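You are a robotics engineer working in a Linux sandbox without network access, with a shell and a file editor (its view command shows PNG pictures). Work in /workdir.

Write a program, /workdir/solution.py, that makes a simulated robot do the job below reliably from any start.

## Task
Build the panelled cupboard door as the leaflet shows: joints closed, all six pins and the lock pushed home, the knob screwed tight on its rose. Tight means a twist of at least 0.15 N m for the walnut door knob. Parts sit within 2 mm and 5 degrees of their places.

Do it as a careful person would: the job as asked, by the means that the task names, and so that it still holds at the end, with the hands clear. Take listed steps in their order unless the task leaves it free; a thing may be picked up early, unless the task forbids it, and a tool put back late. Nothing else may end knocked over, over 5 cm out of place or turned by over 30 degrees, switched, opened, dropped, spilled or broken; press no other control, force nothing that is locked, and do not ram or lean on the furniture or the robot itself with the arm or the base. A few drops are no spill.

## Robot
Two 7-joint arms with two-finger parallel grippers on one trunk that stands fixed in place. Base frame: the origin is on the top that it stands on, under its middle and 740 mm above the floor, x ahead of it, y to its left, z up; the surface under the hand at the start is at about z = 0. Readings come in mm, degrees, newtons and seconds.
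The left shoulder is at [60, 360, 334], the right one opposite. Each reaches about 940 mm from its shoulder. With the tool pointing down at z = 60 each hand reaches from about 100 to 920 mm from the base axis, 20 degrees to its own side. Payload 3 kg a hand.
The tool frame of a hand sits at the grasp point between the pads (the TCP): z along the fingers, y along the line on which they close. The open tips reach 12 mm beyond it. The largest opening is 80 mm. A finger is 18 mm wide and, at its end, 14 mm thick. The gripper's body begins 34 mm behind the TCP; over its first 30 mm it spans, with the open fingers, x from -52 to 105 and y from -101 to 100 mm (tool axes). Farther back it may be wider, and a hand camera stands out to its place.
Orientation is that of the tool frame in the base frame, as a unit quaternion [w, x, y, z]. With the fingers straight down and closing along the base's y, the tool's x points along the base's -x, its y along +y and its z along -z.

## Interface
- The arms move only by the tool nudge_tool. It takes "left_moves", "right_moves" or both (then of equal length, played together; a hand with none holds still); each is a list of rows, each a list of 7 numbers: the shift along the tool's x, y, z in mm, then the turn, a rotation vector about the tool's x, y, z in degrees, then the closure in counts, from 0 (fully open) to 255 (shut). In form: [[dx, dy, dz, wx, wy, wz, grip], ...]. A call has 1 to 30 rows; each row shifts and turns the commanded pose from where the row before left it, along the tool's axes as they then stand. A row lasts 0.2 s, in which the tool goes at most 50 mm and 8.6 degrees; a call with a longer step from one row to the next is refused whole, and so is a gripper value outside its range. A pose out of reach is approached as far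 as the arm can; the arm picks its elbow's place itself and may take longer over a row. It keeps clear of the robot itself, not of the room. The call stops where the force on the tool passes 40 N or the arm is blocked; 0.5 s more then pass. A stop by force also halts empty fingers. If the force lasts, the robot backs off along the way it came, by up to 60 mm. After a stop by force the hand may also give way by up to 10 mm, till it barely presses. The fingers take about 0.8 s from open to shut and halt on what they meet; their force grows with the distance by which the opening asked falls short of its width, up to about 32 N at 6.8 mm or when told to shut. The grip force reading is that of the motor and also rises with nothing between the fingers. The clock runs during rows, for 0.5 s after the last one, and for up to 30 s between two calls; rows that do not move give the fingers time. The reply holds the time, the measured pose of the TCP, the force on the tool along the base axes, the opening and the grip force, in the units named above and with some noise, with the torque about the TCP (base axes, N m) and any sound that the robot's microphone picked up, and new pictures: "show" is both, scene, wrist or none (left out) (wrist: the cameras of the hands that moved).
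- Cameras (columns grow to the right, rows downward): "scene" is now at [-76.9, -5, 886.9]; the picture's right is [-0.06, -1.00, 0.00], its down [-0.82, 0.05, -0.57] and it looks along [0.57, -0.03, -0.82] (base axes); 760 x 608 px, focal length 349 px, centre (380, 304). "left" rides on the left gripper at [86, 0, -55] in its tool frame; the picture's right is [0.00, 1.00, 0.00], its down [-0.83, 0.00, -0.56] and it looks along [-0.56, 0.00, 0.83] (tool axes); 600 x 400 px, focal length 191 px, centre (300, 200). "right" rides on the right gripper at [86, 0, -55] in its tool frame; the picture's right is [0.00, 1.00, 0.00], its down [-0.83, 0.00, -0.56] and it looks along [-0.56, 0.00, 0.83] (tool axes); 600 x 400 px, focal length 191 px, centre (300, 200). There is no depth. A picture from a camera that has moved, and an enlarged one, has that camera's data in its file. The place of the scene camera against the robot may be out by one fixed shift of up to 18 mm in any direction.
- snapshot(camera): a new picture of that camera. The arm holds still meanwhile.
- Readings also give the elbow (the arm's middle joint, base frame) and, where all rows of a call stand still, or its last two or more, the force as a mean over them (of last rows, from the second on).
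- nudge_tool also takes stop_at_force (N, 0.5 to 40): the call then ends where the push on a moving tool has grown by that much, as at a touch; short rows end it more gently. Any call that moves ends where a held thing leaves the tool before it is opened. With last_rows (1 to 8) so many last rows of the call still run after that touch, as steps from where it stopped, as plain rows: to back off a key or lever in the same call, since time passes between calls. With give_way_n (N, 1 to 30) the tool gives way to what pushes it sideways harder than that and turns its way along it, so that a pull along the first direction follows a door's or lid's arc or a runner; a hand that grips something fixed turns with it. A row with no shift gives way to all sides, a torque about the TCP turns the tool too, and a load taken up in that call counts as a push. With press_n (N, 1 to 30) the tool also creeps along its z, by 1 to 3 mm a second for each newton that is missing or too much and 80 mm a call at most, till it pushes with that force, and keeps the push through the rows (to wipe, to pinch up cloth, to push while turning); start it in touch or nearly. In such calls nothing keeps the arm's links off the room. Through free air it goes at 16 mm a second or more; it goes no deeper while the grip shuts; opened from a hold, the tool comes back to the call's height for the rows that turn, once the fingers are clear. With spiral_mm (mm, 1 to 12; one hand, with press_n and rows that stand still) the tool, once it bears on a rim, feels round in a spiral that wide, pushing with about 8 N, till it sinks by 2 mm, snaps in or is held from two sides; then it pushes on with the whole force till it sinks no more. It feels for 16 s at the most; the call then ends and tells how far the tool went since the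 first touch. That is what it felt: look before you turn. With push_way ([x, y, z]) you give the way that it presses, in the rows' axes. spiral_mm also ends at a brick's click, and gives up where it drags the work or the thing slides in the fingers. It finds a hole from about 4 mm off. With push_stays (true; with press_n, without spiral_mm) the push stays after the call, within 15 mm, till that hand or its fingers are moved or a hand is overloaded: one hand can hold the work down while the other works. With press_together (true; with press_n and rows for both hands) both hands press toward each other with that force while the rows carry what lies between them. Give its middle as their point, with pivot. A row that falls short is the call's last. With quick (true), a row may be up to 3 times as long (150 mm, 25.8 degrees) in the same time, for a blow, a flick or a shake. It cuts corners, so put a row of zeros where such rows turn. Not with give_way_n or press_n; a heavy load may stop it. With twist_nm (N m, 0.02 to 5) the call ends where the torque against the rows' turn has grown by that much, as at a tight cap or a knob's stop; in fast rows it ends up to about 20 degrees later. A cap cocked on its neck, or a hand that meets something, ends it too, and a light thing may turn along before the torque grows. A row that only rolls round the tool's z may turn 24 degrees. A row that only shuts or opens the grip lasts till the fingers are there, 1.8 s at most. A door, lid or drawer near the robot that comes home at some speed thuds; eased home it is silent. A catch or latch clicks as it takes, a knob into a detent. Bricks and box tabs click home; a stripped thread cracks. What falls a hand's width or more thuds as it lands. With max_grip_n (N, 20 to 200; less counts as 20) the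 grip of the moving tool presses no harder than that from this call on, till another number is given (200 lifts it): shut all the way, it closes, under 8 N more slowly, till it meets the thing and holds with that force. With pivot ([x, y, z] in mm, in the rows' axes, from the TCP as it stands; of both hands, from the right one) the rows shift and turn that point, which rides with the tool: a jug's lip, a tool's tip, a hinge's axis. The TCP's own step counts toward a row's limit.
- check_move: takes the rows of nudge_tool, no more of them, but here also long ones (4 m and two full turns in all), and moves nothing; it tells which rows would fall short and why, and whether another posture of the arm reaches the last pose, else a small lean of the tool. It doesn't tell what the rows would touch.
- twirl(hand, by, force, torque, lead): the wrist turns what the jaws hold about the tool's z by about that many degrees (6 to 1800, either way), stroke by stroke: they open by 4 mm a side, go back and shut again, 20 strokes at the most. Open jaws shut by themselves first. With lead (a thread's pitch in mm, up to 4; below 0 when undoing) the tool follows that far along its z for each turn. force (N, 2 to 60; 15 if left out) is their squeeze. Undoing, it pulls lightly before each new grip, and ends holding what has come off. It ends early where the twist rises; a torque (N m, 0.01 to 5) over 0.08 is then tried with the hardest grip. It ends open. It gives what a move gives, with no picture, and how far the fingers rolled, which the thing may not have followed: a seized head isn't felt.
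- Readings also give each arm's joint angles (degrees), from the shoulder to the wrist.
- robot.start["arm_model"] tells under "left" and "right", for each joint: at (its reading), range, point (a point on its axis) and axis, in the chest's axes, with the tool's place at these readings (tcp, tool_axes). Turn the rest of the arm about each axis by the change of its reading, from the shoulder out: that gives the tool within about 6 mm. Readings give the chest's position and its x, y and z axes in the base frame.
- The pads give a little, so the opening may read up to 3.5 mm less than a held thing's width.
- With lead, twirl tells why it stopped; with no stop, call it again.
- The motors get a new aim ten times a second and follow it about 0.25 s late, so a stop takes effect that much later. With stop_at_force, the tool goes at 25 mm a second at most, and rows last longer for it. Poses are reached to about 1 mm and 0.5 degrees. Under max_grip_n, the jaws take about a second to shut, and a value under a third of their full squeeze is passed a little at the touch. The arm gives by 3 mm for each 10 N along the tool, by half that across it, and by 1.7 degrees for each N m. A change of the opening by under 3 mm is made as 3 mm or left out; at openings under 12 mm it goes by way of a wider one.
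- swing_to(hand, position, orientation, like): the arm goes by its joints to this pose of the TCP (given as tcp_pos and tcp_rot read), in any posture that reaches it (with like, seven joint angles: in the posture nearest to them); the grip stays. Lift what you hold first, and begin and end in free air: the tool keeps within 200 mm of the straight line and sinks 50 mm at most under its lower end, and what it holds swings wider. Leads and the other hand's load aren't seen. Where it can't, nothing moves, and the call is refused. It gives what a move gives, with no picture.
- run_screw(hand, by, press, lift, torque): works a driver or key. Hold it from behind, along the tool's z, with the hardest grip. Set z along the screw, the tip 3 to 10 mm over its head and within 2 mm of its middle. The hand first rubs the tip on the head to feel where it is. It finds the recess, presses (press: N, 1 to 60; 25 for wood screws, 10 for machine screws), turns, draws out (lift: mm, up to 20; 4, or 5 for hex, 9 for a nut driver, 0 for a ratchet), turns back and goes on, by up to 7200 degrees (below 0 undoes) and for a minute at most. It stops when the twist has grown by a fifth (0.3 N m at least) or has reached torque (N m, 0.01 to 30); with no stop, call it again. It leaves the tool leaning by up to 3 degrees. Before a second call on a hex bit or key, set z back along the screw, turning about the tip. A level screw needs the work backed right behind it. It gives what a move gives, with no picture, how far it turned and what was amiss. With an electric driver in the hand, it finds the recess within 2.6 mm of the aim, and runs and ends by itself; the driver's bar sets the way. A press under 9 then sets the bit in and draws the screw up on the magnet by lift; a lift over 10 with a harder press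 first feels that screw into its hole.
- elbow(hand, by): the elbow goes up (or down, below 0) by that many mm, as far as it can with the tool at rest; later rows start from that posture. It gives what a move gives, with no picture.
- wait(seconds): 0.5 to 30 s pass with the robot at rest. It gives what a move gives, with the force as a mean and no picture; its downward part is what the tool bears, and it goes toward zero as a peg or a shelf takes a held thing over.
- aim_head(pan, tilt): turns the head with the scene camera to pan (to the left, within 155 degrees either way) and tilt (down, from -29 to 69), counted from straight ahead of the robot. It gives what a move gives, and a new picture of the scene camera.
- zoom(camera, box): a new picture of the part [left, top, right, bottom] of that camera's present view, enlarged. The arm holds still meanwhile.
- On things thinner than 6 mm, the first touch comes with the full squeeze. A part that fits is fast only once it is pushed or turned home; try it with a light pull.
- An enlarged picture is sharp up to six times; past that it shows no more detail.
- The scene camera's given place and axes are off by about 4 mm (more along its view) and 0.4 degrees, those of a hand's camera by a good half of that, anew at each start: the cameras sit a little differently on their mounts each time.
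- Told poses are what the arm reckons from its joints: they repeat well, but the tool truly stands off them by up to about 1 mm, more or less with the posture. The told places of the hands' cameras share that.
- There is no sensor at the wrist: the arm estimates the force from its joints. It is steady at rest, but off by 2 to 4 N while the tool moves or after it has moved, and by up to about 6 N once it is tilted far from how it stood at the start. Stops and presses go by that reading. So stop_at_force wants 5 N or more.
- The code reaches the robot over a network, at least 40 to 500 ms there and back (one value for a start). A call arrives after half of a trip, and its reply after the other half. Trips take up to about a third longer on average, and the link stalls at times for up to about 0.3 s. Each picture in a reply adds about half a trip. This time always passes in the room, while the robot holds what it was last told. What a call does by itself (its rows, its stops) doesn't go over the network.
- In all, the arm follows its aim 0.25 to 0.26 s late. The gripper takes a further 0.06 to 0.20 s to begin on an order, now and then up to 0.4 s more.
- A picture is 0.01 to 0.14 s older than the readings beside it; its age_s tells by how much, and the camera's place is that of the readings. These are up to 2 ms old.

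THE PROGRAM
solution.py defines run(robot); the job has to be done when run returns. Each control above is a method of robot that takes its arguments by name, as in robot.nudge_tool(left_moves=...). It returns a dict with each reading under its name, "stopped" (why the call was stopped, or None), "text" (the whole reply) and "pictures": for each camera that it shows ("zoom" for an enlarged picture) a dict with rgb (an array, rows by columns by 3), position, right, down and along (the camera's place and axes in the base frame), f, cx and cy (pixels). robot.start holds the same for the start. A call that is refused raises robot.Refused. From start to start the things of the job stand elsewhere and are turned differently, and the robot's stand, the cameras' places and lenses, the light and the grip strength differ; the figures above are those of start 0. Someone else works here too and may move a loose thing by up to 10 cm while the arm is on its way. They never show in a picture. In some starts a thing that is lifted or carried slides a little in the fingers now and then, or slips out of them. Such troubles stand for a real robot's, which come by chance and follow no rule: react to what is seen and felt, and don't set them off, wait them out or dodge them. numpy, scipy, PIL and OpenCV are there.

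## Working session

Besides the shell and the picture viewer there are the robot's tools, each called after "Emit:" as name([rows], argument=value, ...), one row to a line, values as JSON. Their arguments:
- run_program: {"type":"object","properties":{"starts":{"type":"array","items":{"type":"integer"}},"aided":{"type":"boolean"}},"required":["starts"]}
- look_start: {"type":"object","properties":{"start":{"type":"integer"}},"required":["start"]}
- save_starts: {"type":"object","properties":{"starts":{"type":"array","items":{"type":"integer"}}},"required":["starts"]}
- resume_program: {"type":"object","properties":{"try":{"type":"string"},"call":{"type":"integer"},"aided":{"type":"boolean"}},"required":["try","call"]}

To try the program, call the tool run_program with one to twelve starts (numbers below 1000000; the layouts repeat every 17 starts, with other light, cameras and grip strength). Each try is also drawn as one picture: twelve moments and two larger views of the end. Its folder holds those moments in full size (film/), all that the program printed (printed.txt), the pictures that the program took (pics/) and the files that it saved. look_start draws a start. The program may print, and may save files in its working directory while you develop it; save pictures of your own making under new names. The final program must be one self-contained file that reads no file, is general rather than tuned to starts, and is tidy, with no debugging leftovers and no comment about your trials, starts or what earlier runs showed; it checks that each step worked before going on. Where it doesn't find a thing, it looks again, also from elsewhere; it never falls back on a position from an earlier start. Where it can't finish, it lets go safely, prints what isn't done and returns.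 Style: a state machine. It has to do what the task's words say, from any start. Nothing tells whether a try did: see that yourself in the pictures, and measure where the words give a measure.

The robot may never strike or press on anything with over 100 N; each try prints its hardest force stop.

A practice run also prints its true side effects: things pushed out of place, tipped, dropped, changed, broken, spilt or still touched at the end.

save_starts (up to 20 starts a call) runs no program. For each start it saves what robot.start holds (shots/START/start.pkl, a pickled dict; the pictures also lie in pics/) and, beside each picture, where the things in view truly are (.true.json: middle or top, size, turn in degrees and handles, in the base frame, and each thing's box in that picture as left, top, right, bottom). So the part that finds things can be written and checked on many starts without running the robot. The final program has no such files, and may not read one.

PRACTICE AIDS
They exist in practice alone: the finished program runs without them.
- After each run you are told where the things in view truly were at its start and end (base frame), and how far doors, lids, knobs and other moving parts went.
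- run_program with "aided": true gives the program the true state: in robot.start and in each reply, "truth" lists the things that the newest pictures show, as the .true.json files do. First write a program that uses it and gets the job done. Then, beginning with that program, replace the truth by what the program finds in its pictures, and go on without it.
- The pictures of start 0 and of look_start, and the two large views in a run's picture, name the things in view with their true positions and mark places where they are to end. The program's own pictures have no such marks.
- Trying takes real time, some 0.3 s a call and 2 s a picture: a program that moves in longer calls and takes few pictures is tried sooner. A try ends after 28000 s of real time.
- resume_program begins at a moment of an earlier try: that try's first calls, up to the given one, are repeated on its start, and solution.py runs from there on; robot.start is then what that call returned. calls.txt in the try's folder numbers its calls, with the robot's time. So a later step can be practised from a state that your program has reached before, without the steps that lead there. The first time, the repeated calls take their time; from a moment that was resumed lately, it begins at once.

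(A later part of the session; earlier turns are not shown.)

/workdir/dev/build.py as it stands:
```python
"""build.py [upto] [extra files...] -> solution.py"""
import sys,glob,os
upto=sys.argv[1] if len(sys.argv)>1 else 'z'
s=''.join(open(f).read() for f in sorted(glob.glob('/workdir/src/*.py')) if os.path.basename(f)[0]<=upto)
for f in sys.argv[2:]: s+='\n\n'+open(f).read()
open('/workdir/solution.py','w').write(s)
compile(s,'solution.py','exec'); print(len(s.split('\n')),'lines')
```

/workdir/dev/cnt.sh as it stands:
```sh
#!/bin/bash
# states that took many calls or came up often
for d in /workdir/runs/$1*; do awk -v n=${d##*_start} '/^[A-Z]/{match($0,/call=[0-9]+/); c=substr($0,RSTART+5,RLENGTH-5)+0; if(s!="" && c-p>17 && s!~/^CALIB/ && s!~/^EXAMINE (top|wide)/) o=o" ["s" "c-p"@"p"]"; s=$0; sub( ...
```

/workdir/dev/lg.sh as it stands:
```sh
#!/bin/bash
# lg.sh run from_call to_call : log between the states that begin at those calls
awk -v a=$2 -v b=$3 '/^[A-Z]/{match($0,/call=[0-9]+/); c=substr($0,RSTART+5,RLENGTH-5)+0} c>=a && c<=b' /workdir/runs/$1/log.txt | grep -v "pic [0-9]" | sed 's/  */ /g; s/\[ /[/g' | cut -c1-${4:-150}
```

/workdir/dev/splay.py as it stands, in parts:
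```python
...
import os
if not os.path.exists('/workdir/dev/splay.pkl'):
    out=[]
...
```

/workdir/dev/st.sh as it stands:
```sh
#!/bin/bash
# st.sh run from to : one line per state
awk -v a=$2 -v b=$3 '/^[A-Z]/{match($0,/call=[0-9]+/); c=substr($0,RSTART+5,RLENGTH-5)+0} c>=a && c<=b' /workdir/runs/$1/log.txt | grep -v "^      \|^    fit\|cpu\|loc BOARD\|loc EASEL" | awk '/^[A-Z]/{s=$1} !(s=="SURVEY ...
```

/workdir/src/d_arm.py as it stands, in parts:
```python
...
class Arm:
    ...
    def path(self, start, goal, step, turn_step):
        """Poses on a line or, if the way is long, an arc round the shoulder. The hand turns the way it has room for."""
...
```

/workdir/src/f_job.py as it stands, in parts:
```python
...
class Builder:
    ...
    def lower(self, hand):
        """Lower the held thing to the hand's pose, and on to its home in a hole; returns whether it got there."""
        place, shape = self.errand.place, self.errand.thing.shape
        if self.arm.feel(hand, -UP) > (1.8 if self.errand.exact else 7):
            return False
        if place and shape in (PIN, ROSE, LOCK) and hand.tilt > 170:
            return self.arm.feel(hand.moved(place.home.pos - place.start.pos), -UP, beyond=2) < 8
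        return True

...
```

Emit:
run_program(starts=[224,225,226,227,228,229,230,231,232,233,234,235], aided=true)

```text
start 224: the program ran to its end; ended at 1227 s after 718 calls; force stops 0; side effects: none; picture: runs/041_start224/film.png
truly, at the start (base frame, mm): top door rail middle [480.0, -317.0, 19.0], turned -87.0 degrees; narrow door rail middle [480.0, -240.0, 19.0], turned 88.0 degrees; wide door rail middle [556.0, -452.0, 19.0], turned -74.0 degrees; raised walnut panel middle [458.0, 145.0, 19.0], turned 93.0 degrees; raised walnut panel middle [458.0, 250.0, 19.0], turned 86.0 degrees; closing stile middle [640.0, -268.0, 25.0], turned -77.0 degrees; red joint pin middle [562.0, 125.0, 29.0], turned 90.0 degrees; red joint pin middle [562.0, 167.0, 29.0], turned 90.0 degrees; red joint pin middle [562.0, 209.0, 29.0], turned 90.0 degrees; red joint pin middle [604.0, 125.0, 29.0], turned 90.0 degrees; red joint pin middle [604.0, 167.0, 29.0], turned 90.0 degrees; red joint pin middle [604.0, 209.0, 29.0], turned 90.0 degrees; brass lock barrel middle [667.0, 322.0, 23.0], turned 173.0 degrees; brass knob rose middle [672.0, 145.0, 21.0], turned 90.0 degrees; walnut door knob middle [692.0, 86.0, 24.0], turned 111.0 degrees; cupboard door kit board middle [550.0, -55.0, 12.0], turned 90.0 degrees
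truly, at the end (base frame, mm): top door rail middle [501.0, -144.0, 19.0], turned 90.0 degrees; narrow door rail middle [501.0, -60.0, 19.0], turned 90.0 degrees; wide door rail middle [501.0, 29.0, 19.0], turned 90.0 degrees; raised walnut panel middle [501.0, -20.0, 19.0], turned 91.0 degrees; raised walnut panel middle [501.0, -100.0, 19.0], turned 91.0 degrees; closing stile middle [563.0, -55.0, 25.0], turned 90.0 degrees; red joint pin middle [445.0, -144.0, 29.0], turned 79.0 degrees; red joint pin middle [445.0, 29.0, 29.0], turned 80.0 degrees; red joint pin middle [557.0, -60.0, 29.0], turned 56.0 degrees; red joint pin middle [557.0, 29.0, 29.0], turned 101.0 degrees; red joint pin middle [557.0, -144.0, 29.0], turned 56.0 degrees; red joint pin middle [445.0, -60.0, 29.0], turned 56.0 degrees; brass lock barrel middle [566.0, -15.0, 25.0], turned 89.0 degrees; brass knob rose middle [565.0, -102.0, 31.0], turned 91.0 degrees; walnut door knob middle [565.0, -102.0, 48.0], turned 60.0 degrees
The door is built.
real 1294 cpu 111

start 225: the program ran to its end; ended at 1043 s after 710 calls; force stops 0; side effects: none; picture: runs/041_start225/film.png
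truly, at the start (base frame, mm): top door rail middle [423.0, -322.0, 19.0], turned 164.0 degrees; narrow door rail middle [480.0, -190.0, 19.0], turned 88.0 degrees; wide door rail middle [550.0, -411.0, 19.0], turned -175.0 degrees; raised walnut panel middle [426.0, 188.0, 19.0], turned -92.0 degrees; raised walnut panel middle [409.0, 313.0, 19.0], turned 107.0 degrees; closing stile middle [628.0, -59.0, 25.0], turned 97.0 degrees; red joint pin middle [562.0, 175.0, 29.0], turned 90.0 degrees; red joint pin middle [562.0, 217.0, 29.0], turned 90.0 degrees; red joint pin middle [562.0, 259.0, 29.0], turned 90.0 degrees; red joint pin middle [604.0, 175.0, 29.0], turned 90.0 degrees; red joint pin middle [604.0, 217.0, 29.0], turned 90.0 degrees; red joint pin middle [604.0, 259.0, 29.0], turned 90.0 degrees; brass lock barrel middle [625.0, 413.0, 23.0], turned -45.0 degrees; brass knob rose middle [672.0, 195.0, 21.0], turned 90.0 degrees; walnut door knob middle [610.0, 127.0, 24.0], turned 168.0 degrees; cupboard door kit board middle [550.0, -5.0, 12.0], turned 90.0 degrees
truly, at the end (base frame, mm): top door rail middle [501.0, -94.0, 19.0], turned 90.0 degrees; narrow door rail middle [501.0, -10.0, 19.0], turned 90.0 degrees; wide door rail middle [501.0, 79.0, 19.0], turned 90.0 degrees; raised walnut panel middle [500.0, -49.0, 19.0], turned -89.0 degrees; raised walnut panel middle [500.0, 30.0, 19.0], turned 91.0 degrees; closing stile middle [563.0, -5.0, 25.0], turned 90.0 degrees; red joint pin middle [445.0, -94.0, 29.0], turned 90.0 degrees; red joint pin middle [557.0, 79.0, 29.0], turned 57.0 degrees; red joint pin middle [445.0, -10.0, 29.0], turned 56.0 degrees; red joint pin middle [557.0, -94.0, 29.0], turned 56.0 degrees; red joint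 pin middle [557.0, -10.0, 29.0], turned 56.0 degrees; red joint pin middle [445.0, 80.0, 29.0], turned 80.0 degrees; brass lock barrel middle [566.0, 35.0, 25.0], turned -91.0 degrees; brass knob rose middle [565.0, -51.0, 31.0], turned 91.0 degrees; walnut door knob middle [565.0, -52.0, 48.0], turned 82.0 degrees
The door is built.
real 1221 cpu 111

start 226: the program ran to its end; ended at 1106 s after 720 calls; force stops 0; side effects: none; picture: runs/041_start226/film.png
truly, at the start (base frame, mm): top door rail middle [480.0, -217.0, 19.0], turned -87.0 degrees; narrow door rail middle [461.0, -151.0, 19.0], turned -87.0 degrees; wide door rail middle [510.0, -371.0, 19.0], turned 124.0 degrees; raised walnut panel middle [458.0, 245.0, 19.0], turned 93.0 degrees; raised walnut panel middle [441.0, 361.0, 19.0], turned -8.0 degrees; closing stile middle [632.0, -286.0, 25.0], turned -97.0 degrees; red joint pin middle [562.0, 225.0, 29.0], turned 90.0 degrees; red joint pin middle [562.0, 267.0, 29.0], turned 90.0 degrees; red joint pin middle [562.0, 309.0, 29.0], turned 90.0 degrees; red joint pin middle [604.0, 225.0, 29.0], turned 90.0 degrees; red joint pin middle [604.0, 267.0, 29.0], turned 90.0 degrees; red joint pin middle [604.0, 309.0, 29.0], turned 90.0 degrees; brass lock barrel middle [730.0, 150.0, 14.0], turned 83.0 degrees; brass knob rose middle [672.0, 245.0, 21.0], turned 90.0 degrees; walnut door knob middle [699.0, 1.0, 24.0], turned -87.0 degrees; cupboard door kit board middle [550.0, 45.0, 12.0], turned 90.0 degrees
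truly, at the end (base frame, mm): top door rail middle [501.0, -43.0, 19.0], turned 90.0 degrees; narrow door rail middle [501.0, 41.0, 19.0], turned -90.0 degrees; wide door rail middle [501.0, 130.0, 19.0], turned 90.0 degrees; raised walnut panel middle [501.0, 81.0, 19.0], turned 91.0 degrees; raised walnut panel middle [501.0, 1.0, 19.0], turned -89.0 degrees; closing stile middle [563.0, 46.0, 25.0], turned 90.0 degrees; red joint pin middle [557.0, 41.0, 29.0], turned 80.0 degrees; red joint pin middle [445.0, 130.0, 29.0], turned 56.0 degrees; red joint pin middle [445.0, 41.0, 29.0], turned 56.0 degrees; red joint pin middle [445.0, -44.0, 29.0], turned 56.0 degrees; red joint pin middle [557.0, 130.0, 29.0], turned 57.0 degrees; red joint pin middle [556.0, -43.0, 29.0], turned 79.0 degrees; brass lock barrel middle [566.0, 86.0, 25.0], turned 90.0 degrees; brass knob rose middle [565.0, -1.0, 31.0], turned 63.0 degrees; walnut door knob middle [565.0, -1.0, 48.0], turned -17.0 degrees
The door is built.
GRASP upper panel: the fingers met something on their @180 
CARRY pin 1: the held thing left the tool; the  @354 
CARRY pin 4: the held thing left the tool; the  @482 
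real 1261 cpu 116

start 227: the program ran to its end; ended at 1207 s after 737 calls; force stops 0; side effects: none; picture: runs/041_start227/film.png
truly, at the start (base frame, mm): top door rail middle [480.0, -217.0, 19.0], turned -87.0 degrees; narrow door rail middle [480.0, -140.0, 19.0], turned 88.0 degrees; wide door rail middle [450.0, -311.0, 19.0], turned -97.0 degrees; raised walnut panel middle [457.0, 225.0, 19.0], turned 0.0 degrees; raised walnut panel middle [431.0, 351.0, 19.0], turned -37.0 degrees; closing stile middle [618.0, -142.0, 25.0], turned 79.0 degrees; red joint pin middle [562.0, 225.0, 29.0], turned 90.0 degrees; red joint pin middle [562.0, 267.0, 29.0], turned 90.0 degrees; red joint pin middle [562.0, 309.0, 29.0], turned 90.0 degrees; red joint pin middle [604.0, 225.0, 29.0], turned 90.0 degrees; red joint pin middle [604.0, 267.0, 29.0], turned 90.0 degrees; red joint pin middle [604.0, 309.0, 29.0], turned 90.0 degrees; brass lock barrel middle [639.0, 76.0, 23.0], turned 80.0 degrees; brass knob rose middle [672.0, 245.0, 21.0], turned 90.0 degrees; walnut door knob middle [668.0, 170.0, 24.0], turned 147.0 degrees; hanging stile middle [439.0, 45.0, 19.0], turned 90.0 degrees
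truly, at the end (base frame, mm): top door rail middle [501.0, -44.0, 19.0], turned 90.0 degrees; narrow door rail middle [501.0, 40.0, 19.0], turned 90.0 degrees; wide door rail middle [501.0, 129.0, 19.0], turned 90.0 degrees; raised walnut panel middle [500.0, 81.0, 19.0], turned 90.0 degrees; raised walnut panel middle [500.0, 1.0, 19.0], turned -90.0 degrees; closing stile middle [563.0, 45.0, 25.0], turned 90.0 degrees; red joint pin middle [445.0, 129.0, 29.0], turned 57.0 degrees; red joint pin middle [445.0, 40.0, 29.0], turned 57.0 degrees; red joint pin middle [445.0, -43.0, 29.0], turned 79.0 degrees; red joint pin middle [556.0, 40.0, 29.0], turned 56.0 degrees; red joint pin middle [557.0, -44.0, 29.0], turned 56.0 degrees; red joint pin middle [556.0, 129.0, 29.0], turned 57.0 degrees; brass lock barrel middle [565.0, 85.0, 25.0], turned 91.0 degrees; brass knob rose middle [564.0, -2.0, 31.0], turned 90.0 degrees; walnut door knob middle [565.0, -2.0, 48.0], turned 113.0 degrees
The door is built.
real 1367 cpu 117

start 228: the program ran to its end; ended at 1378 s after 792 calls; force stops 0; side effects: none; picture: runs/041_start228/film.png
truly, at the start (base frame, mm): top door rail middle [591.0, -360.0, 19.0], turned 94.0 degrees; narrow door rail middle [455.0, -247.0, 19.0], turned -174.0 degrees; wide door rail middle [447.0, -450.0, 19.0], turned 68.0 degrees; raised walnut panel middle [476.0, 152.0, 19.0], turned 106.0 degrees; raised walnut panel middle [458.0, 250.0, 19.0], turned 86.0 degrees; closing stile middle [660.0, -213.0, 25.0], turned 131.0 degrees; red joint pin middle [562.0, 125.0, 29.0], turned 90.0 degrees; red joint pin middle [562.0, 167.0, 29.0], turned 90.0 degrees; red joint pin middle [562.0, 209.0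, 29.0], turned 90.0 degrees; red joint pin middle [604.0, 125.0, 29.0], turned 90.0 degrees; red joint pin middle [604.0, 167.0, 29.0], turned 90.0 degrees; red joint pin middle [604.0, 209.0, 29.0], turned 90.0 degrees; brass lock barrel middle [516.0, 327.0, 23.0], turned 145.0 degrees; brass knob rose middle [672.0, 145.0, 21.0], turned 90.0 degrees; walnut door knob middle [567.0, 270.0, 24.0], turned 29.0 degrees; cupboard door kit board middle [550.0, -55.0, 12.0], turned 90.0 degrees
truly, at the end (base frame, mm): top door rail middle [500.0, -144.0, 19.0], turned 90.0 degrees; narrow door rail middle [500.0, -60.0, 19.0], turned -90.0 degrees; wide door rail middle [500.0, 29.0, 19.0], turned 90.0 degrees; raised walnut panel middle [500.0, -20.0, 19.0], turned 91.0 degrees; raised walnut panel middle [500.0, -100.0, 19.0], turned 91.0 degrees; closing stile middle [562.0, -55.0, 25.0], turned 90.0 degrees; red joint pin middle [556.0, -60.0, 29.0], turned 13.0 degrees; red joint pin middle [444.0, -144.0, 29.0], turned 31.0 degrees; red joint pin middle [444.0, -60.0, 29.0], turned 84.0 degrees; red joint pin middle [444.0, 29.0, 29.0], turned 79.0 degrees; red joint pin middle [556.0, 29.0, 29.0], turned 56.0 degrees; red joint pin middle [556.0, -144.0, 29.0], turned 85.0 degrees; brass lock barrel middle [565.0, -15.0, 25.0], turned 91.0 degrees; brass knob rose middle [564.0, -101.0, 31.0], turned 110.0 degrees; walnut door knob middle [564.0, -102.0, 48.0], turned -28.0 degrees
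The door is built.
CARRY pin 1: the held thing left the tool; the  @387 
SET_DOWN rose: the held thing left the tool; the  @632 
real 1488 cpu 145

start 229: the program ran to its end; ended at 1052 s after 723 calls; force stops 0; side effects: none; picture: runs/041_start229/film.png
truly, at the start (base frame, mm): top door rail middle [480.0, -217.0, 19.0], turned -87.0 degrees; narrow door rail middle [480.0, -140.0, 19.0], turned 88.0 degrees; wide door rail middle [541.0, -322.0, 19.0], turned 79.0 degrees; raised walnut panel middle [458.0, 245.0, 19.0], turned 93.0 degrees; raised walnut panel middle [424.0, 363.0, 19.0], turned 71.0 degrees; closing stile middle [704.0, -228.0, 25.0], turned 86.0 degrees; red joint pin middle [562.0, 225.0, 29.0], turned 90.0 degrees; red joint pin middle [562.0, 267.0, 29.0], turned 90.0 degrees; red joint pin middle [562.0, 309.0, 29.0], turned 90.0 degrees; red joint pin middle [604.0, 225.0, 29.0], turned 90.0 degrees; red joint pin middle [604.0, 267.0, 29.0], turned 90.0 degrees; red joint pin middle [604.0, 309.0, 29.0], turned 90.0 degrees; brass lock barrel middle [635.0, 165.0, 23.0], turned -140.0 degrees; brass knob rose middle [672.0, 245.0, 21.0], turned 90.0 degrees; walnut door knob middle [682.0, 196.0, 24.0], turned 135.0 degrees; cupboard door kit board middle [550.0, 45.0, 12.0], turned 90.0 degrees
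truly, at the end (base frame, mm): top door rail middle [501.0, -44.0, 19.0], turned 90.0 degrees; narrow door rail middle [501.0, 40.0, 19.0], turned 90.0 degrees; wide door rail middle [501.0, 129.0, 19.0], turned 90.0 degrees; raised walnut panel middle [501.0, 80.0, 19.0], turned 90.0 degrees; raised walnut panel middle [501.0, 0.0, 19.0], turned 90.0 degrees; closing stile middle [563.0, 45.0, 25.0], turned 90.0 degrees; red joint pin middle [445.0, 40.0, 29.0], turned 90.0 degrees; red joint pin middle [556.0, 129.0, 29.0], turned 56.0 degrees; red joint pin middle [445.0, 129.0, 29.0], turned 79.0 degrees; red joint pin middle [445.0, -44.0, 29.0], turned 57.0 degrees; red joint pin middle [556.0, 40.0, 29.0], turned 57.0 degrees; red joint pin middle [556.0, -44.0, 29.0], turned 57.0 degrees; brass lock barrel middle [565.0, 85.0, 25.0], turned -91.0 degrees; brass knob rose middle [564.0, -2.0, 31.0], turned 120.0 degrees; walnut door knob middle [565.0, -2.0, 48.0], turned 109.0 degrees
The door is built.
CARRY wide rail: the held thing left the tool; the  @145 
CARRY pin 2: the held thing left the tool; the  @424 
real 1194 cpu 102

start 230: the program ran to its end; ended at 1127 s after 717 calls; force stops 0; side effects: none; picture: runs/041_start230/film.png
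truly, at the start (base frame, mm): top door rail middle [272.0, -146.0, 19.0], turned 41.0 degrees; narrow door rail middle [311.0, -85.0, 19.0], turned 43.0 degrees; wide door rail middle [177.0, -168.0, 19.0], turned -138.0 degrees; raised walnut panel middle [568.0, 203.0, 19.0], turned 48.0 degrees; raised walnut panel middle [642.0, 277.0, 19.0], turned 41.0 degrees; closing stile middle [397.0, -242.0, 25.0], turned 67.0 degrees; red joint pin middle [627.0, 115.0, 29.0], turned 45.0 degrees; red joint pin middle [657.0, 145.0, 29.0], turned 45.0 degrees; red joint pin middle [687.0, 175.0, 29.0], turned 45.0 degrees; red joint pin middle [657.0, 86.0, 29.0], turned 45.0 degrees; red joint pin middle [687.0, 115.0, 29.0], turned 45.0 degrees; red joint pin middle [716.0, 145.0, 29.0], turned 45.0 degrees; brass lock barrel middle [613.0, 56.0, 23.0], turned -43.0 degrees; brass knob rose middle [719.0, 52.0, 21.0], turned 45.0 degrees; walnut door knob middle [747.0, 223.0, 24.0], turned -113.0 degrees; hanging stile middle [413.0, 75.0, 19.0], turned 45.0 degrees
truly, at the end (base frame, mm): top door rail middle [394.0, -32.0, 19.0], turned 45.0 degrees; narrow door rail middle [453.0, 27.0, 19.0], turned 45.0 degrees; wide door rail middle [516.0, 90.0, 19.0], turned 45.0 degrees; raised walnut panel middle [481.0, 55.0, 19.0], turned 45.0 degrees; raised walnut panel middle [425.0, -1.0, 19.0], turned 44.0 degrees; closing stile middle [501.0, -13.0, 25.0], turned 45.0 degrees; red joint pin middle [493.0, -12.0, 29.0], turned 12.0 degrees; red joint pin middle [433.0, -72.0, 29.0], turned 11.0 degrees; red joint pin middle [413.0, 67.0, 29.0], turned 13.0 degrees; red joint pin middle [476.0, 130.0, 29.0], turned 56.0 degrees; red joint pin middle [354.0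, 8.0, 29.0], turned 15.0 degrees; red joint pin middle [556.0, 51.0, 29.0], turned 11.0 degrees; brass lock barrel middle [531.0, 13.0, 25.0], turned -135.0 degrees; brass knob rose middle [469.0, -48.0, 31.0], turned 46.0 degrees; walnut door knob middle [469.0, -48.0, 48.0], turned -168.0 degrees; cupboard door leaflet middle [239.0, 173.0, 133.0], turned 41.0 degrees
The door is built.
real 1259 cpu 109

start 231: the program ran to its end; ended at 1097 s after 741 calls; force stops 1, the hardest at 40 N; side effects: none; picture: runs/041_start231/film.png
truly, at the start (base frame, mm): top door rail middle [430.0, -417.0, 19.0], turned -87.0 degrees; narrow door rail middle [430.0, -340.0, 19.0], turned 88.0 degrees; wide door rail middle [413.0, -527.0, 19.0], turned 109.0 degrees; raised walnut panel middle [408.0, 45.0, 19.0], turned 93.0 degrees; raised walnut panel middle [369.0, 150.0, 19.0], turned -125.0 degrees; closing stile middle [578.0, -280.0, 25.0], turned 94.0 degrees; red joint pin middle [512.0, 25.0, 29.0], turned 90.0 degrees; red joint pin middle [512.0, 67.0, 29.0], turned 90.0 degrees; red joint pin middle [512.0, 109.0, 29.0], turned 90.0 degrees; red joint pin middle [554.0, 25.0, 29.0], turned 90.0 degrees; red joint pin middle [554.0, 67.0, 29.0], turned 90.0 degrees; red joint pin middle [554.0, 109.0, 29.0], turned 90.0 degrees; brass lock barrel middle [463.0, 213.0, 23.0], turned 52.0 degrees; brass knob rose middle [622.0, 45.0, 21.0], turned 90.0 degrees; walnut door knob middle [521.0, 216.0, 24.0], turned -179.0 degrees; cupboard door kit board middle [500.0, -155.0, 12.0], turned 90.0 degrees
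truly, at the end (base frame, mm): top door rail middle [451.0, -244.0, 19.0], turned 90.0 degrees; narrow door rail middle [451.0, -160.0, 19.0], turned 90.0 degrees; wide door rail middle [451.0, -71.0, 19.0], turned 90.0 degrees; raised walnut panel middle [451.0, -200.0, 19.0], turned 89.0 degrees; raised walnut panel middle [451.0, -121.0, 19.0], turned -90.0 degrees; closing stile middle [513.0, -155.0, 25.0], turned 90.0 degrees; red joint pin middle [395.0, -244.0, 29.0], turned 56.0 degrees; red joint pin middle [507.0, -244.0, 29.0], turned 56.0 degrees; red joint pin middle [507.0, -71.0, 29.0], turned 56.0 degrees; red joint pin middle [395.0, -71.0, 29.0], turned 101.0 degrees; red joint pin middle [507.0, -160.0, 29.0], turned 57.0 degrees; red joint pin middle [395.0, -160.0, 29.0], turned 57.0 degrees; brass lock barrel middle [516.0, -115.0, 25.0], turned 90.0 degrees; brass knob rose middle [516.0, -202.0, 31.0], turned 62.0 degrees; walnut door knob middle [515.0, -202.0, 48.0], turned 120.0 degrees; hanging stile middle [389.0, -155.0, 19.0], turned 90.0 degrees
The door is built.
GRASP narrow rail: the fingers met something on their @48 
real 1279 cpu 119

start 232: the program ran to its end; ended at 1104 s after 762 calls; force stops 0; side effects: none; picture: runs/041_start232/film.png
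truly, at the start (base frame, mm): top door rail middle [480.0, -317.0, 19.0], turned -87.0 degrees; narrow door rail middle [501.0, -243.0, 19.0], turned 71.0 degrees; wide door rail middle [480.0, -494.0, 17.0], turned 72.0 degrees; raised walnut panel middle [481.0, 124.0, 19.0], turned 84.0 degrees; raised walnut panel middle [424.0, 264.0, 19.0], turned -152.0 degrees; closing stile middle [641.0, -42.0, 25.0], turned -121.0 degrees; red joint pin middle [562.0, 125.0, 29.0], turned 90.0 degrees; red joint pin middle [562.0, 167.0, 29.0], turned 90.0 degrees; red joint pin middle [562.0, 209.0, 29.0], turned 90.0 degrees; red joint pin middle [604.0, 125.0, 29.0], turned 90.0 degrees; red joint pin middle [604.0, 167.0, 29.0], turned 90.0 degrees; red joint pin middle [604.0, 209.0, 29.0], turned 90.0 degrees; brass lock barrel middle [714.0, 317.0, 23.0], turned 164.0 degrees; brass knob rose middle [672.0, 145.0, 21.0], turned 90.0 degrees; walnut door knob middle [706.0, 244.0, 24.0], turned 54.0 degrees; cupboard door kit board middle [550.0, -55.0, 12.0], turned 90.0 degrees
truly, at the end (base frame, mm): top door rail middle [501.0, -144.0, 19.0], turned 90.0 degrees; narrow door rail middle [501.0, -60.0, 19.0], turned 90.0 degrees; wide door rail middle [501.0, 29.0, 19.0], turned 90.0 degrees; raised walnut panel middle [501.0, -20.0, 19.0], turned 90.0 degrees; raised walnut panel middle [501.0, -100.0, 19.0], turned 89.0 degrees; closing stile middle [563.0, -55.0, 25.0], turned 90.0 degrees; red joint pin middle [445.0, -144.0, 29.0], turned 102.0 degrees; red joint pin middle [556.0, 29.0, 29.0], turned 79.0 degrees; red joint pin middle [556.0, -144.0, 29.0], turned 56.0 degrees; red joint pin middle [445.0, -60.0, 29.0], turned 89.0 degrees; red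 joint pin middle [445.0, 29.0, 29.0], turned 79.0 degrees; red joint pin middle [556.0, -60.0, 29.0], turned 80.0 degrees; brass lock barrel middle [565.0, -15.0, 25.0], turned 88.0 degrees; brass knob rose middle [565.0, -102.0, 31.0], turned 89.0 degrees; walnut door knob middle [565.0, -102.0, 48.0], turned -2.0 degrees
The door is built.
SET_DOWN narrow rail: the held thing left the tool; the  @56 
SET_DOWN wide rail: the part did not go down to its pl @188 x2
real 1286 cpu 121

start 233: the program ran to its end; ended at 968 s after 681 calls; force stops 0; side effects: none; picture: runs/041_start233/film.png
truly, at the start (base frame, mm): top door rail middle [423.0, -379.0, 19.0], turned 92.0 degrees; narrow door rail middle [480.0, -290.0, 19.0], turned 88.0 degrees; wide door rail middle [445.0, -535.0, 19.0], turned 13.0 degrees; raised walnut panel middle [462.0, 120.0, 19.0], turned -85.0 degrees; raised walnut panel middle [458.0, 200.0, 19.0], turned 86.0 degrees; closing stile middle [630.0, -174.0, 25.0], turned -168.0 degrees; red joint pin middle [562.0, 75.0, 29.0], turned 90.0 degrees; red joint pin middle [562.0, 117.0, 29.0], turned 90.0 degrees; red joint pin middle [562.0, 159.0, 29.0], turned 90.0 degrees; red joint pin middle [604.0, 75.0, 29.0], turned 90.0 degrees; red joint pin middle [604.0, 117.0, 29.0], turned 90.0 degrees; red joint pin middle [604.0, 159.0, 29.0], turned 90.0 degrees; brass lock barrel middle [600.0, 298.0, 23.0], turned -6.0 degrees; brass knob rose middle [672.0, 95.0, 21.0], turned 90.0 degrees; walnut door knob middle [662.0, 148.0, 24.0], turned 117.0 degrees; hanging stile middle [439.0, -105.0, 19.0], turned 90.0 degrees
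truly, at the end (base frame, mm): top door rail middle [501.0, -193.0, 19.0], turned 90.0 degrees; narrow door rail middle [501.0, -109.0, 19.0], turned 90.0 degrees; wide door rail middle [501.0, -20.0, 19.0], turned 90.0 degrees; raised walnut panel middle [501.0, -69.0, 19.0], turned -89.0 degrees; raised walnut panel middle [501.0, -149.0, 19.0], turned 91.0 degrees; closing stile middle [563.0, -104.0, 25.0], turned 90.0 degrees; red joint pin middle [445.0, -193.0, 29.0], turned 56.0 degrees; red joint pin middle [445.0, -109.0, 29.0], turned 87.0 degrees; red joint pin middle [445.0, -21.0, 29.0], turned 80.0 degrees; red joint pin middle [556.0, -193.0, 29.0], turned 56.0 degrees; red joint pin middle [556.0, -109.0, 29.0], turned 101.0 degrees; red joint pin middle [556.0, -20.0, 29.0], turned 80.0 degrees; brass lock barrel middle [565.0, -64.0, 25.0], turned -89.0 degrees; brass knob rose middle [565.0, -151.0, 31.0], turned 119.0 degrees; walnut door knob middle [565.0, -151.0, 48.0], turned 90.0 degrees
The door is built.
real 1131 cpu 95

start 234: the program ran to its end; ended at 1072 s after 741 calls; force stops 0; side effects: none; picture: runs/041_start234/film.png
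truly, at the start (base frame, mm): top door rail middle [480.0, -217.0, 19.0], turned -87.0 degrees; narrow door rail middle [480.0, -140.0, 19.0], turned 88.0 degrees; wide door rail middle [453.0, -347.0, 19.0], turned -30.0 degrees; raised walnut panel middle [458.0, 245.0, 19.0], turned 93.0 degrees; raised walnut panel middle [458.0, 350.0, 19.0], turned 86.0 degrees; closing stile middle [656.0, -104.0, 25.0], turned 91.0 degrees; red joint pin middle [562.0, 225.0, 29.0], turned 90.0 degrees; red joint pin middle [562.0, 267.0, 29.0], turned 90.0 degrees; red joint pin middle [562.0, 309.0, 29.0], turned 90.0 degrees; red joint pin middle [604.0, 225.0, 29.0], turned 90.0 degrees; red joint pin middle [604.0, 267.0, 29.0], turned 90.0 degrees; red joint pin middle [604.0, 309.0, 29.0], turned 90.0 degrees; brass lock barrel middle [580.0, 463.0, 23.0], turned -90.0 degrees; brass knob rose middle [672.0, 245.0, 21.0], turned 90.0 degrees; walnut door knob middle [709.0, 175.0, 24.0], turned -55.0 degrees; cupboard door kit board middle [550.0, 45.0, 12.0], turned 90.0 degrees
truly, at the end (base frame, mm): top door rail middle [501.0, -44.0, 19.0], turned 90.0 degrees; narrow door rail middle [501.0, 40.0, 19.0], turned 90.0 degrees; wide door rail middle [501.0, 129.0, 19.0], turned 90.0 degrees; raised walnut panel middle [500.0, 81.0, 19.0], turned 90.0 degrees; raised walnut panel middle [500.0, 1.0, 19.0], turned 90.0 degrees; closing stile middle [563.0, 45.0, 25.0], turned 90.0 degrees; red joint pin middle [445.0, -44.0, 29.0], turned 58.0 degrees; red joint pin middle [445.0, 40.0, 29.0], turned 59.0 degrees; red joint pin middle [445.0, 129.0, 29.0], turned 56.0 degrees; red joint pin middle [556.0, 40.0, 29.0], turned 58.0 degrees; red joint pin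 middle [556.0, -44.0, 29.0], turned 57.0 degrees; red joint pin middle [556.0, 129.0, 29.0], turned 56.0 degrees; brass lock barrel middle [565.0, 85.0, 25.0], turned -90.0 degrees; brass knob rose middle [565.0, -2.0, 31.0], turned 89.0 degrees; walnut door knob middle [565.0, -2.0, 48.0], turned -82.0 degrees
The door is built.
CARRY lower panel: the held thing left the tool; the  @261 x2
CARRY closing stile: the held thing left the tool; the  @358 
real 1270 cpu 106

start 235: the program ran to its end; ended at 1309 s after 801 calls; force stops 0; side effects: none; picture: runs/041_start235/film.png
truly, at the start (base frame, mm): top door rail middle [480.0, -267.0, 19.0], turned -87.0 degrees; narrow door rail middle [480.0, -190.0, 19.0], turned 88.0 degrees; wide door rail middle [440.0, -392.0, 19.0], turned 18.0 degrees; raised walnut panel middle [485.0, 194.0, 19.0], turned 97.0 degrees; raised walnut panel middle [410.0, 295.0, 19.0], turned 120.0 degrees; closing stile middle [655.0, -336.0, 25.0], turned 67.0 degrees; red joint pin middle [562.0, 175.0, 29.0], turned 90.0 degrees; red joint pin middle [562.0, 217.0, 29.0], turned 90.0 degrees; red joint pin middle [562.0, 259.0, 29.0], turned 90.0 degrees; red joint pin middle [604.0, 175.0, 29.0], turned 90.0 degrees; red joint pin middle [604.0, 217.0, 29.0], turned 90.0 degrees; red joint pin middle [604.0, 259.0, 29.0], turned 90.0 degrees; brass lock barrel middle [550.0, 406.0, 23.0], turned -121.0 degrees; brass knob rose middle [672.0, 195.0, 21.0], turned 90.0 degrees; walnut door knob middle [581.0, 322.0, 24.0], turned -66.0 degrees; cupboard door kit board middle [550.0, -5.0, 12.0], turned 90.0 degrees
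truly, at the end (base frame, mm): top door rail middle [500.0, -94.0, 19.0], turned 90.0 degrees; narrow door rail middle [500.0, -10.0, 19.0], turned 90.0 degrees; wide door rail middle [500.0, 79.0, 19.0], turned 90.0 degrees; raised walnut panel middle [500.0, 30.0, 19.0], turned 90.0 degrees; raised walnut panel middle [500.0, -50.0, 19.0], turned 90.0 degrees; closing stile middle [562.0, -5.0, 25.0], turned 90.0 degrees; red joint pin middle [444.0, -10.0, 29.0], turned 57.0 degrees; red joint pin middle [556.0, -10.0, 29.0], turned 56.0 degrees; red joint pin middle [444.0, 79.0, 29.0], turned 79.0 degrees; red joint pin middle [444.0, -94.0, 29.0], turned 90.0 degrees; red joint pin middle [556.0, 79.0, 29.0], turned 56.0 degrees; red joint pin middle [556.0, -94.0, 29.0], turned 57.0 degrees; brass lock barrel middle [565.0, 35.0, 25.0], turned -89.0 degrees; brass knob rose middle [564.0, -52.0, 31.0], turned 92.0 degrees; walnut door knob middle [564.0, -52.0, 48.0], turned -123.0 degrees
The door is built.
CARRY narrow rail: the held thing left the tool; the  @52 
GUIDE wide rail: the jaws did not close on the wide @180 
INSPECT wide rail: the wide rail is not at its place @195 
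real 1423 cpu 132
```

```bash
cd /workdir; dev/cnt.sh 041; grep -n "force on\|passed\|40 N" runs/041_start231/log.txt | head -3 | cut -c1-250; dev/lg.sh 041_start231 41 50 170; echo; dev/st.sh 041_start232 165 235 150; echo; dev/st.sh 041_start235 150 215 150
```

```text
224:
225:
226:
227:
228:
229:
230:
231:
232:
233:
234:
235:
985:      #628 nudge r [127.6 -47.7  42.1] y0 w34.9 g0 F[0.2 1.3 0.8] j3=0 e591 stopped in row 1 (right hand): the force on the tool passed its limit at 40 N (the readings are from after the stop); th 
CHOOSE t=54 call=42
MAKE_ROOM narrow rail t=54 call=42
 course right 0.31 grip [0. 0. 15.] 94 tilts [0, 0] w 38 goal [220.0 -225.0 9.0 y0.0 t0]
EXAMINE narrow rail t=54 call=44
 #46 nudge r [232.2 -132.2 135.5] y64 w79.9 g0 F[0.2 1.1 1.1] j3=31 e597 
 true [188.9 -125.1] z[9.0, 41.0] y4 t0
 loc CLOSING 1.00[189.1 -124.6 9.8 y3.9 t0]
 course right 0.15 grip [0. 0. 15.] 94 tilts [0, 0] w 38 goal [220.0 -225.0 9.0 y0.0 t0]
GRASP narrow rail t=71 call=48
 #49 nudge r [232. -132.6 135.7] y64 w45.0 g0 F[0.2 1.1 1. ] j3=31 e597 
 #51 nudge r [189.2 -124.2 66.6] y94 w45.0 g0 F[-0.4 0.7 1.3] j3=30 e578 
 #52 nudge r [189.8 -125.6 41.9] y94 w45.0 g0 F[-0.3 0.7 1.7] j3=27 e564 TOUCH 
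 SETBACK the fingers met something on their way down

EXAMINE wide rail @168; true [40.9 -439.2] z[-2.0, 36.0] y-18 t12; loc WIDE_RAIL 0.98[40.4 -438.5 9.9 y-17.8 t11]; true [40.9 -439.2] z[-2.0, 36.0] y-
GRASP wide rail @179; grip [0.5 -0. 15.1] 0.0
CARRY wide rail @184; true [97.2 84.7] z[46.0, 77.0] y1 t11; grip [0.5 -0. 15.1] 0.0
SET_DOWN wide rail @188; SETBACK the part did not go down to its place
RECOVER wide rail @191
CARRY wide rail @191; true [40.9 -439.2] z[47.0, 85.0] y-18 t11; grip [0.5 -0. 15.1] 0.0
SET_DOWN wide rail @195
EXAMINE wide rail @205; true [40.9 -440.2] z[-2.0, 36.0] y-18 t12; loc WIDE_RAIL 0.97[40.3 -438.9 9.7 y-17.5 t11]; true [40.9 -440.2] z[-2.0, 36.0] y-
GRASP wide rail @216; grip [-0.2 0. 16. ] 0.0
CARRY wide rail @220; true [102.2 83.7] z[48.0, 78.0] y-0 t10; grip [-0.2 0. 16. ] 0.0
SET_DOWN wide rail @224; SETBACK the part did not go down to its place
RECOVER wide rail @227
CARRY wide rail @227; true [39.9 -440.2] z[47.0, 85.0] y-19 t10; grip [-0.2 0. 16. ] 0.0
SET_DOWN wide rail @231;

EXAMINE wide rail @151; true [0.1 -386.8] z[9.0, 29.0] y-72 t0; loc WIDE_RAIL 0.99[0.6 -387.6 9.7 y107.9 t0]; true [0.1 -386.8] z[9.0, 29.0] y-72 t0; 
GRASP wide rail @162; grip [0.7 -0. 15.3] 0.0
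CARRY wide rail @167; true [99.1 84.2] z[55.0, 76.0] y0 t1; grip [0.7 -0. 15.3] 0.0
SET_DOWN wide rail @171
INSPECT wide rail @176; true [99.1 83.2] z[9.0, 29.0] y0 t0; door moved [0.3 0.1 0.3 y0.1 t0]; at [100.2 82.9 9.1 y0.0 t0] 
GUIDE wide rail @180; SETBACK the jaws did not close on the wide rail
RECOVER wide rail @185
FIND_BOARD wide rail @188; door moved [0.2 -0.1 0.0 y-0.2 t0]
INSPECT wide rail @195; true [172.5 90.5] z[9.0, 29.0] y6 t0; SETBACK the wide rail is not at its place; door moved [-0.1 0.1 -0.2 y0.2 t0]
RECOVER wide rail @199
FIND_BOARD wide rail @201; door moved [0.2 -0.1 0.2 y-0.2 t0]
EXAMINE wide rail @209; true [172.5 90.5] z[9.0, 29.0] y6 t0; loc WIDE_RAIL 0.99[173.1 90.3 9.6 y5.8 t0]; true [172.5 90.5] z[9.0, 29.0] y6 t0; loc WI
```

```bash
cd /workdir && dev/lg.sh 041_start231 622 629 230; echo; dev/lg.sh 041_start232 165 192 170 | grep -v "^ fit\|true"; dev/st.sh 041_start232 232 275 250
```

```text
SET_DOWN rose t=797 call=622
 #624 nudge r [127.4 -46.8 66.2] y0 w27.0 g41 F[-0.6 1.5 0.1] j3=0 e604 
 #625 nudge r [127.4 -46.5 52.9] y-0 w27.0 g41 F[0.3 1.7 0.4] j3=-0 e597 
 #626 nudge r [127.8 -47.7 42.1] y0 w27.0 g41 F[0.4 1.1 2.9] j3=0 e591 
 #627 nudge r [127.6 -47.8 42.1] y0 w27.0 g41 F[0.1 1.1 1.3] j3=0 e591 TOUCH 
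 #628 nudge r [127.6 -47.7 42.1] y0 w34.9 g0 F[0.2 1.3 0.8] j3=0 e591 stopped in row 1 (right hand): the force on the tool passed its limit at 40 N (the readings are from after the stop); th 
INSPECT rose t=804 call=628
 #631 nudge r [127.1 -46.9 99.8] y0 w34.9 g0 F[0.5 0.4 0.9] j3=0 e620 
 true [126.8 -48.2] z[29.0, 33.0] y-28 t0
 fit CLOSING 0.88/136[124.0 -0.3 9.5 y0.2 t0]
 fit ROSE 0.90/83[127.0 -47.3 29.5 y0.0 t0] 0.90/83[127.0 -47.3 29.5 y0.0 t0]
 door moved [0.3 -0.6 0.2 y0.2 t0] now [389.8 -154.8 0.1 y-0.1 t0]
 at [127.0 -47.3 29.5 y0.0 t0] done

CHOOSE top rail t=226 call=167
 course right 0.24 grip [0. 0. 15.] -18 tilts [3, 0] w 50 goal [100.0 84.0 9.0 y180.0 t0]
EXAMINE wide rail t=226 call=168
 #170 nudge r [45.3 -557.4 111.8] y-18 w47.4 g0 F[0.5 -0.5 -0.2] j3=-2 e621 
 loc WIDE_RAIL 0.98[40.4 -438.5 9.9 y-17.8 t11]
 #173 nudge r [116.5 -344. 158.3] y-18 w47.4 g0 F[-1. -0.6 0.7] j3=6 e636 
 loc WIDE_RAIL 0.97[41.3 -437.4 8.8 y162.3 t12]
 #177 nudge r [40.8 -439.8 136.1] y-18 w47.4 g0 F[1.3 -0.2 0.3] j3=1 e644 
 loc WIDE_RAIL 0.94[40.5 -438.3 9.3 y-17.6 t9]
 course right 0.16 grip [0. 0. 15.] -18 tilts [5, 0] w 50 goal [100.0 84.0 9.0 y0.0 t0]
GRASP wide rail t=242 call=179
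 #180 nudge r [41.1 -439.4 136.1] y-18 w57.4 g0 F[1.3 -0.3 0.3] j3=1 e644 
 #182 nudge r [41.1 -439.7 68.1] y-18 w57.4 g0 F[-0.8 0. 1.7] j3=0 e616 
 #183 nudge r [41.4 -440. 25. ] y-18 w57.4 g0 F[-0.2 1.1 2.5] j3=1 e591 
 #184 nudge r [41.4 -440. 25. ] y-18 w51.5 g45 F[-0.1 1.1 2.7] j3=1 e591 
 grip [0.5 -0. 15.1] 0.0
CARRY wide rail t=249 call=184
 #186 nudge r [131.1 -43.4 70.1] y-4 w51.5 g45 F[-1.1 -2. -0.8] j3=10 e569 
 #187 nudge r [97.8 84.3 69.2] y0 w51.5 g45 F[-0.5 0.4 -2.1] j3=11 e547 
 grip [0.5 -0. 15.1] 0.0
SET_DOWN wide rail t=258 call=188
 #190 nudge r [99.8 84.1 70.6] y-0 w51.5 g45 F[-0.3 0. -2.1] j3=11 e547 
 #191 nudge r [101.4 84.1 31.6] y0 w51.5 g45 F[0.7 -0.8 1.2] j3=10 e524 TOUCH 
 SETBACK the part did not go down to its place
RECOVER wide rail t=262 call=191
CARRY wide rail t=262 call=191
 #193 nudge r [86.6 -365.4 73.9] y-15 w51.5 g45 F[-0.2 1.1 -1.9] j3=3 e610 
 #194 nudge r [41.2 -439.5 73.7] y-18 w51.5 g45 F[-1.1 2.9 -1.1] j3=-1 e618 
 grip [0.5 -0. 15.1] 0.0
EXAMINE wide rail @241; true [39.9 -440.2] z[-2.0, 36.0] y-18 t12; loc WIDE_RAIL 0.97[40.0 -438.5 9.8 y-17.8 t11]; true [39.9 -440.2] z[-2.0, 36.0] y-18 t12; loc WIDE_RAIL 0.97[40.9 -437.6 8.5 y162.4 t12]; true [39.9 -440.2] z[-2.0, 36.0] y-18 t12; l
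GRASP wide rail @252; grip [-0.6 -0. 16.2] 0.0
CARRY wide rail @256; true [99.2 83.7] z[48.0, 78.0] y1 t11; grip [-0.6 -0. 16.2] 0.0
SET_DOWN wide rail @260
INSPECT wide rail @265; true [100.2 84.7] z[9.0, 29.0] y-0 t0; door moved [0.3 -0.2 1.7 y0.2 t0]; at [100.5 84.6 9.2 y-0.0 t0] 
GUIDE wide rail @269;
```

```bash
cd /workdir && python3 - <<'E'
import sys; sys.path.insert(0,'/workdir/dev'); from ed import *
sub(F,"(1.8 if self.errand.exact else 7)","(1.8 if self.errand.exact else 11)")
E
python3 dev/build.py z dev/p/log.py; grep -h "passed its limit" runs/0[234]*/log.txt | cut -c1-130; grep -l "passed its limit" runs/0[234]*/log.txt; df -h /workdir | tail -1
```

```text
1927 lines
      #628 nudge r [127.6 -47.7  42.1] y0 w34.9 g0 F[0.2 1.3 0.8] j3=0 e591 stopped in row 1 (right hand): the force on the tool p
runs/041_start231/log.txt
/dev/vda        252G   17G   65G  21% /
```

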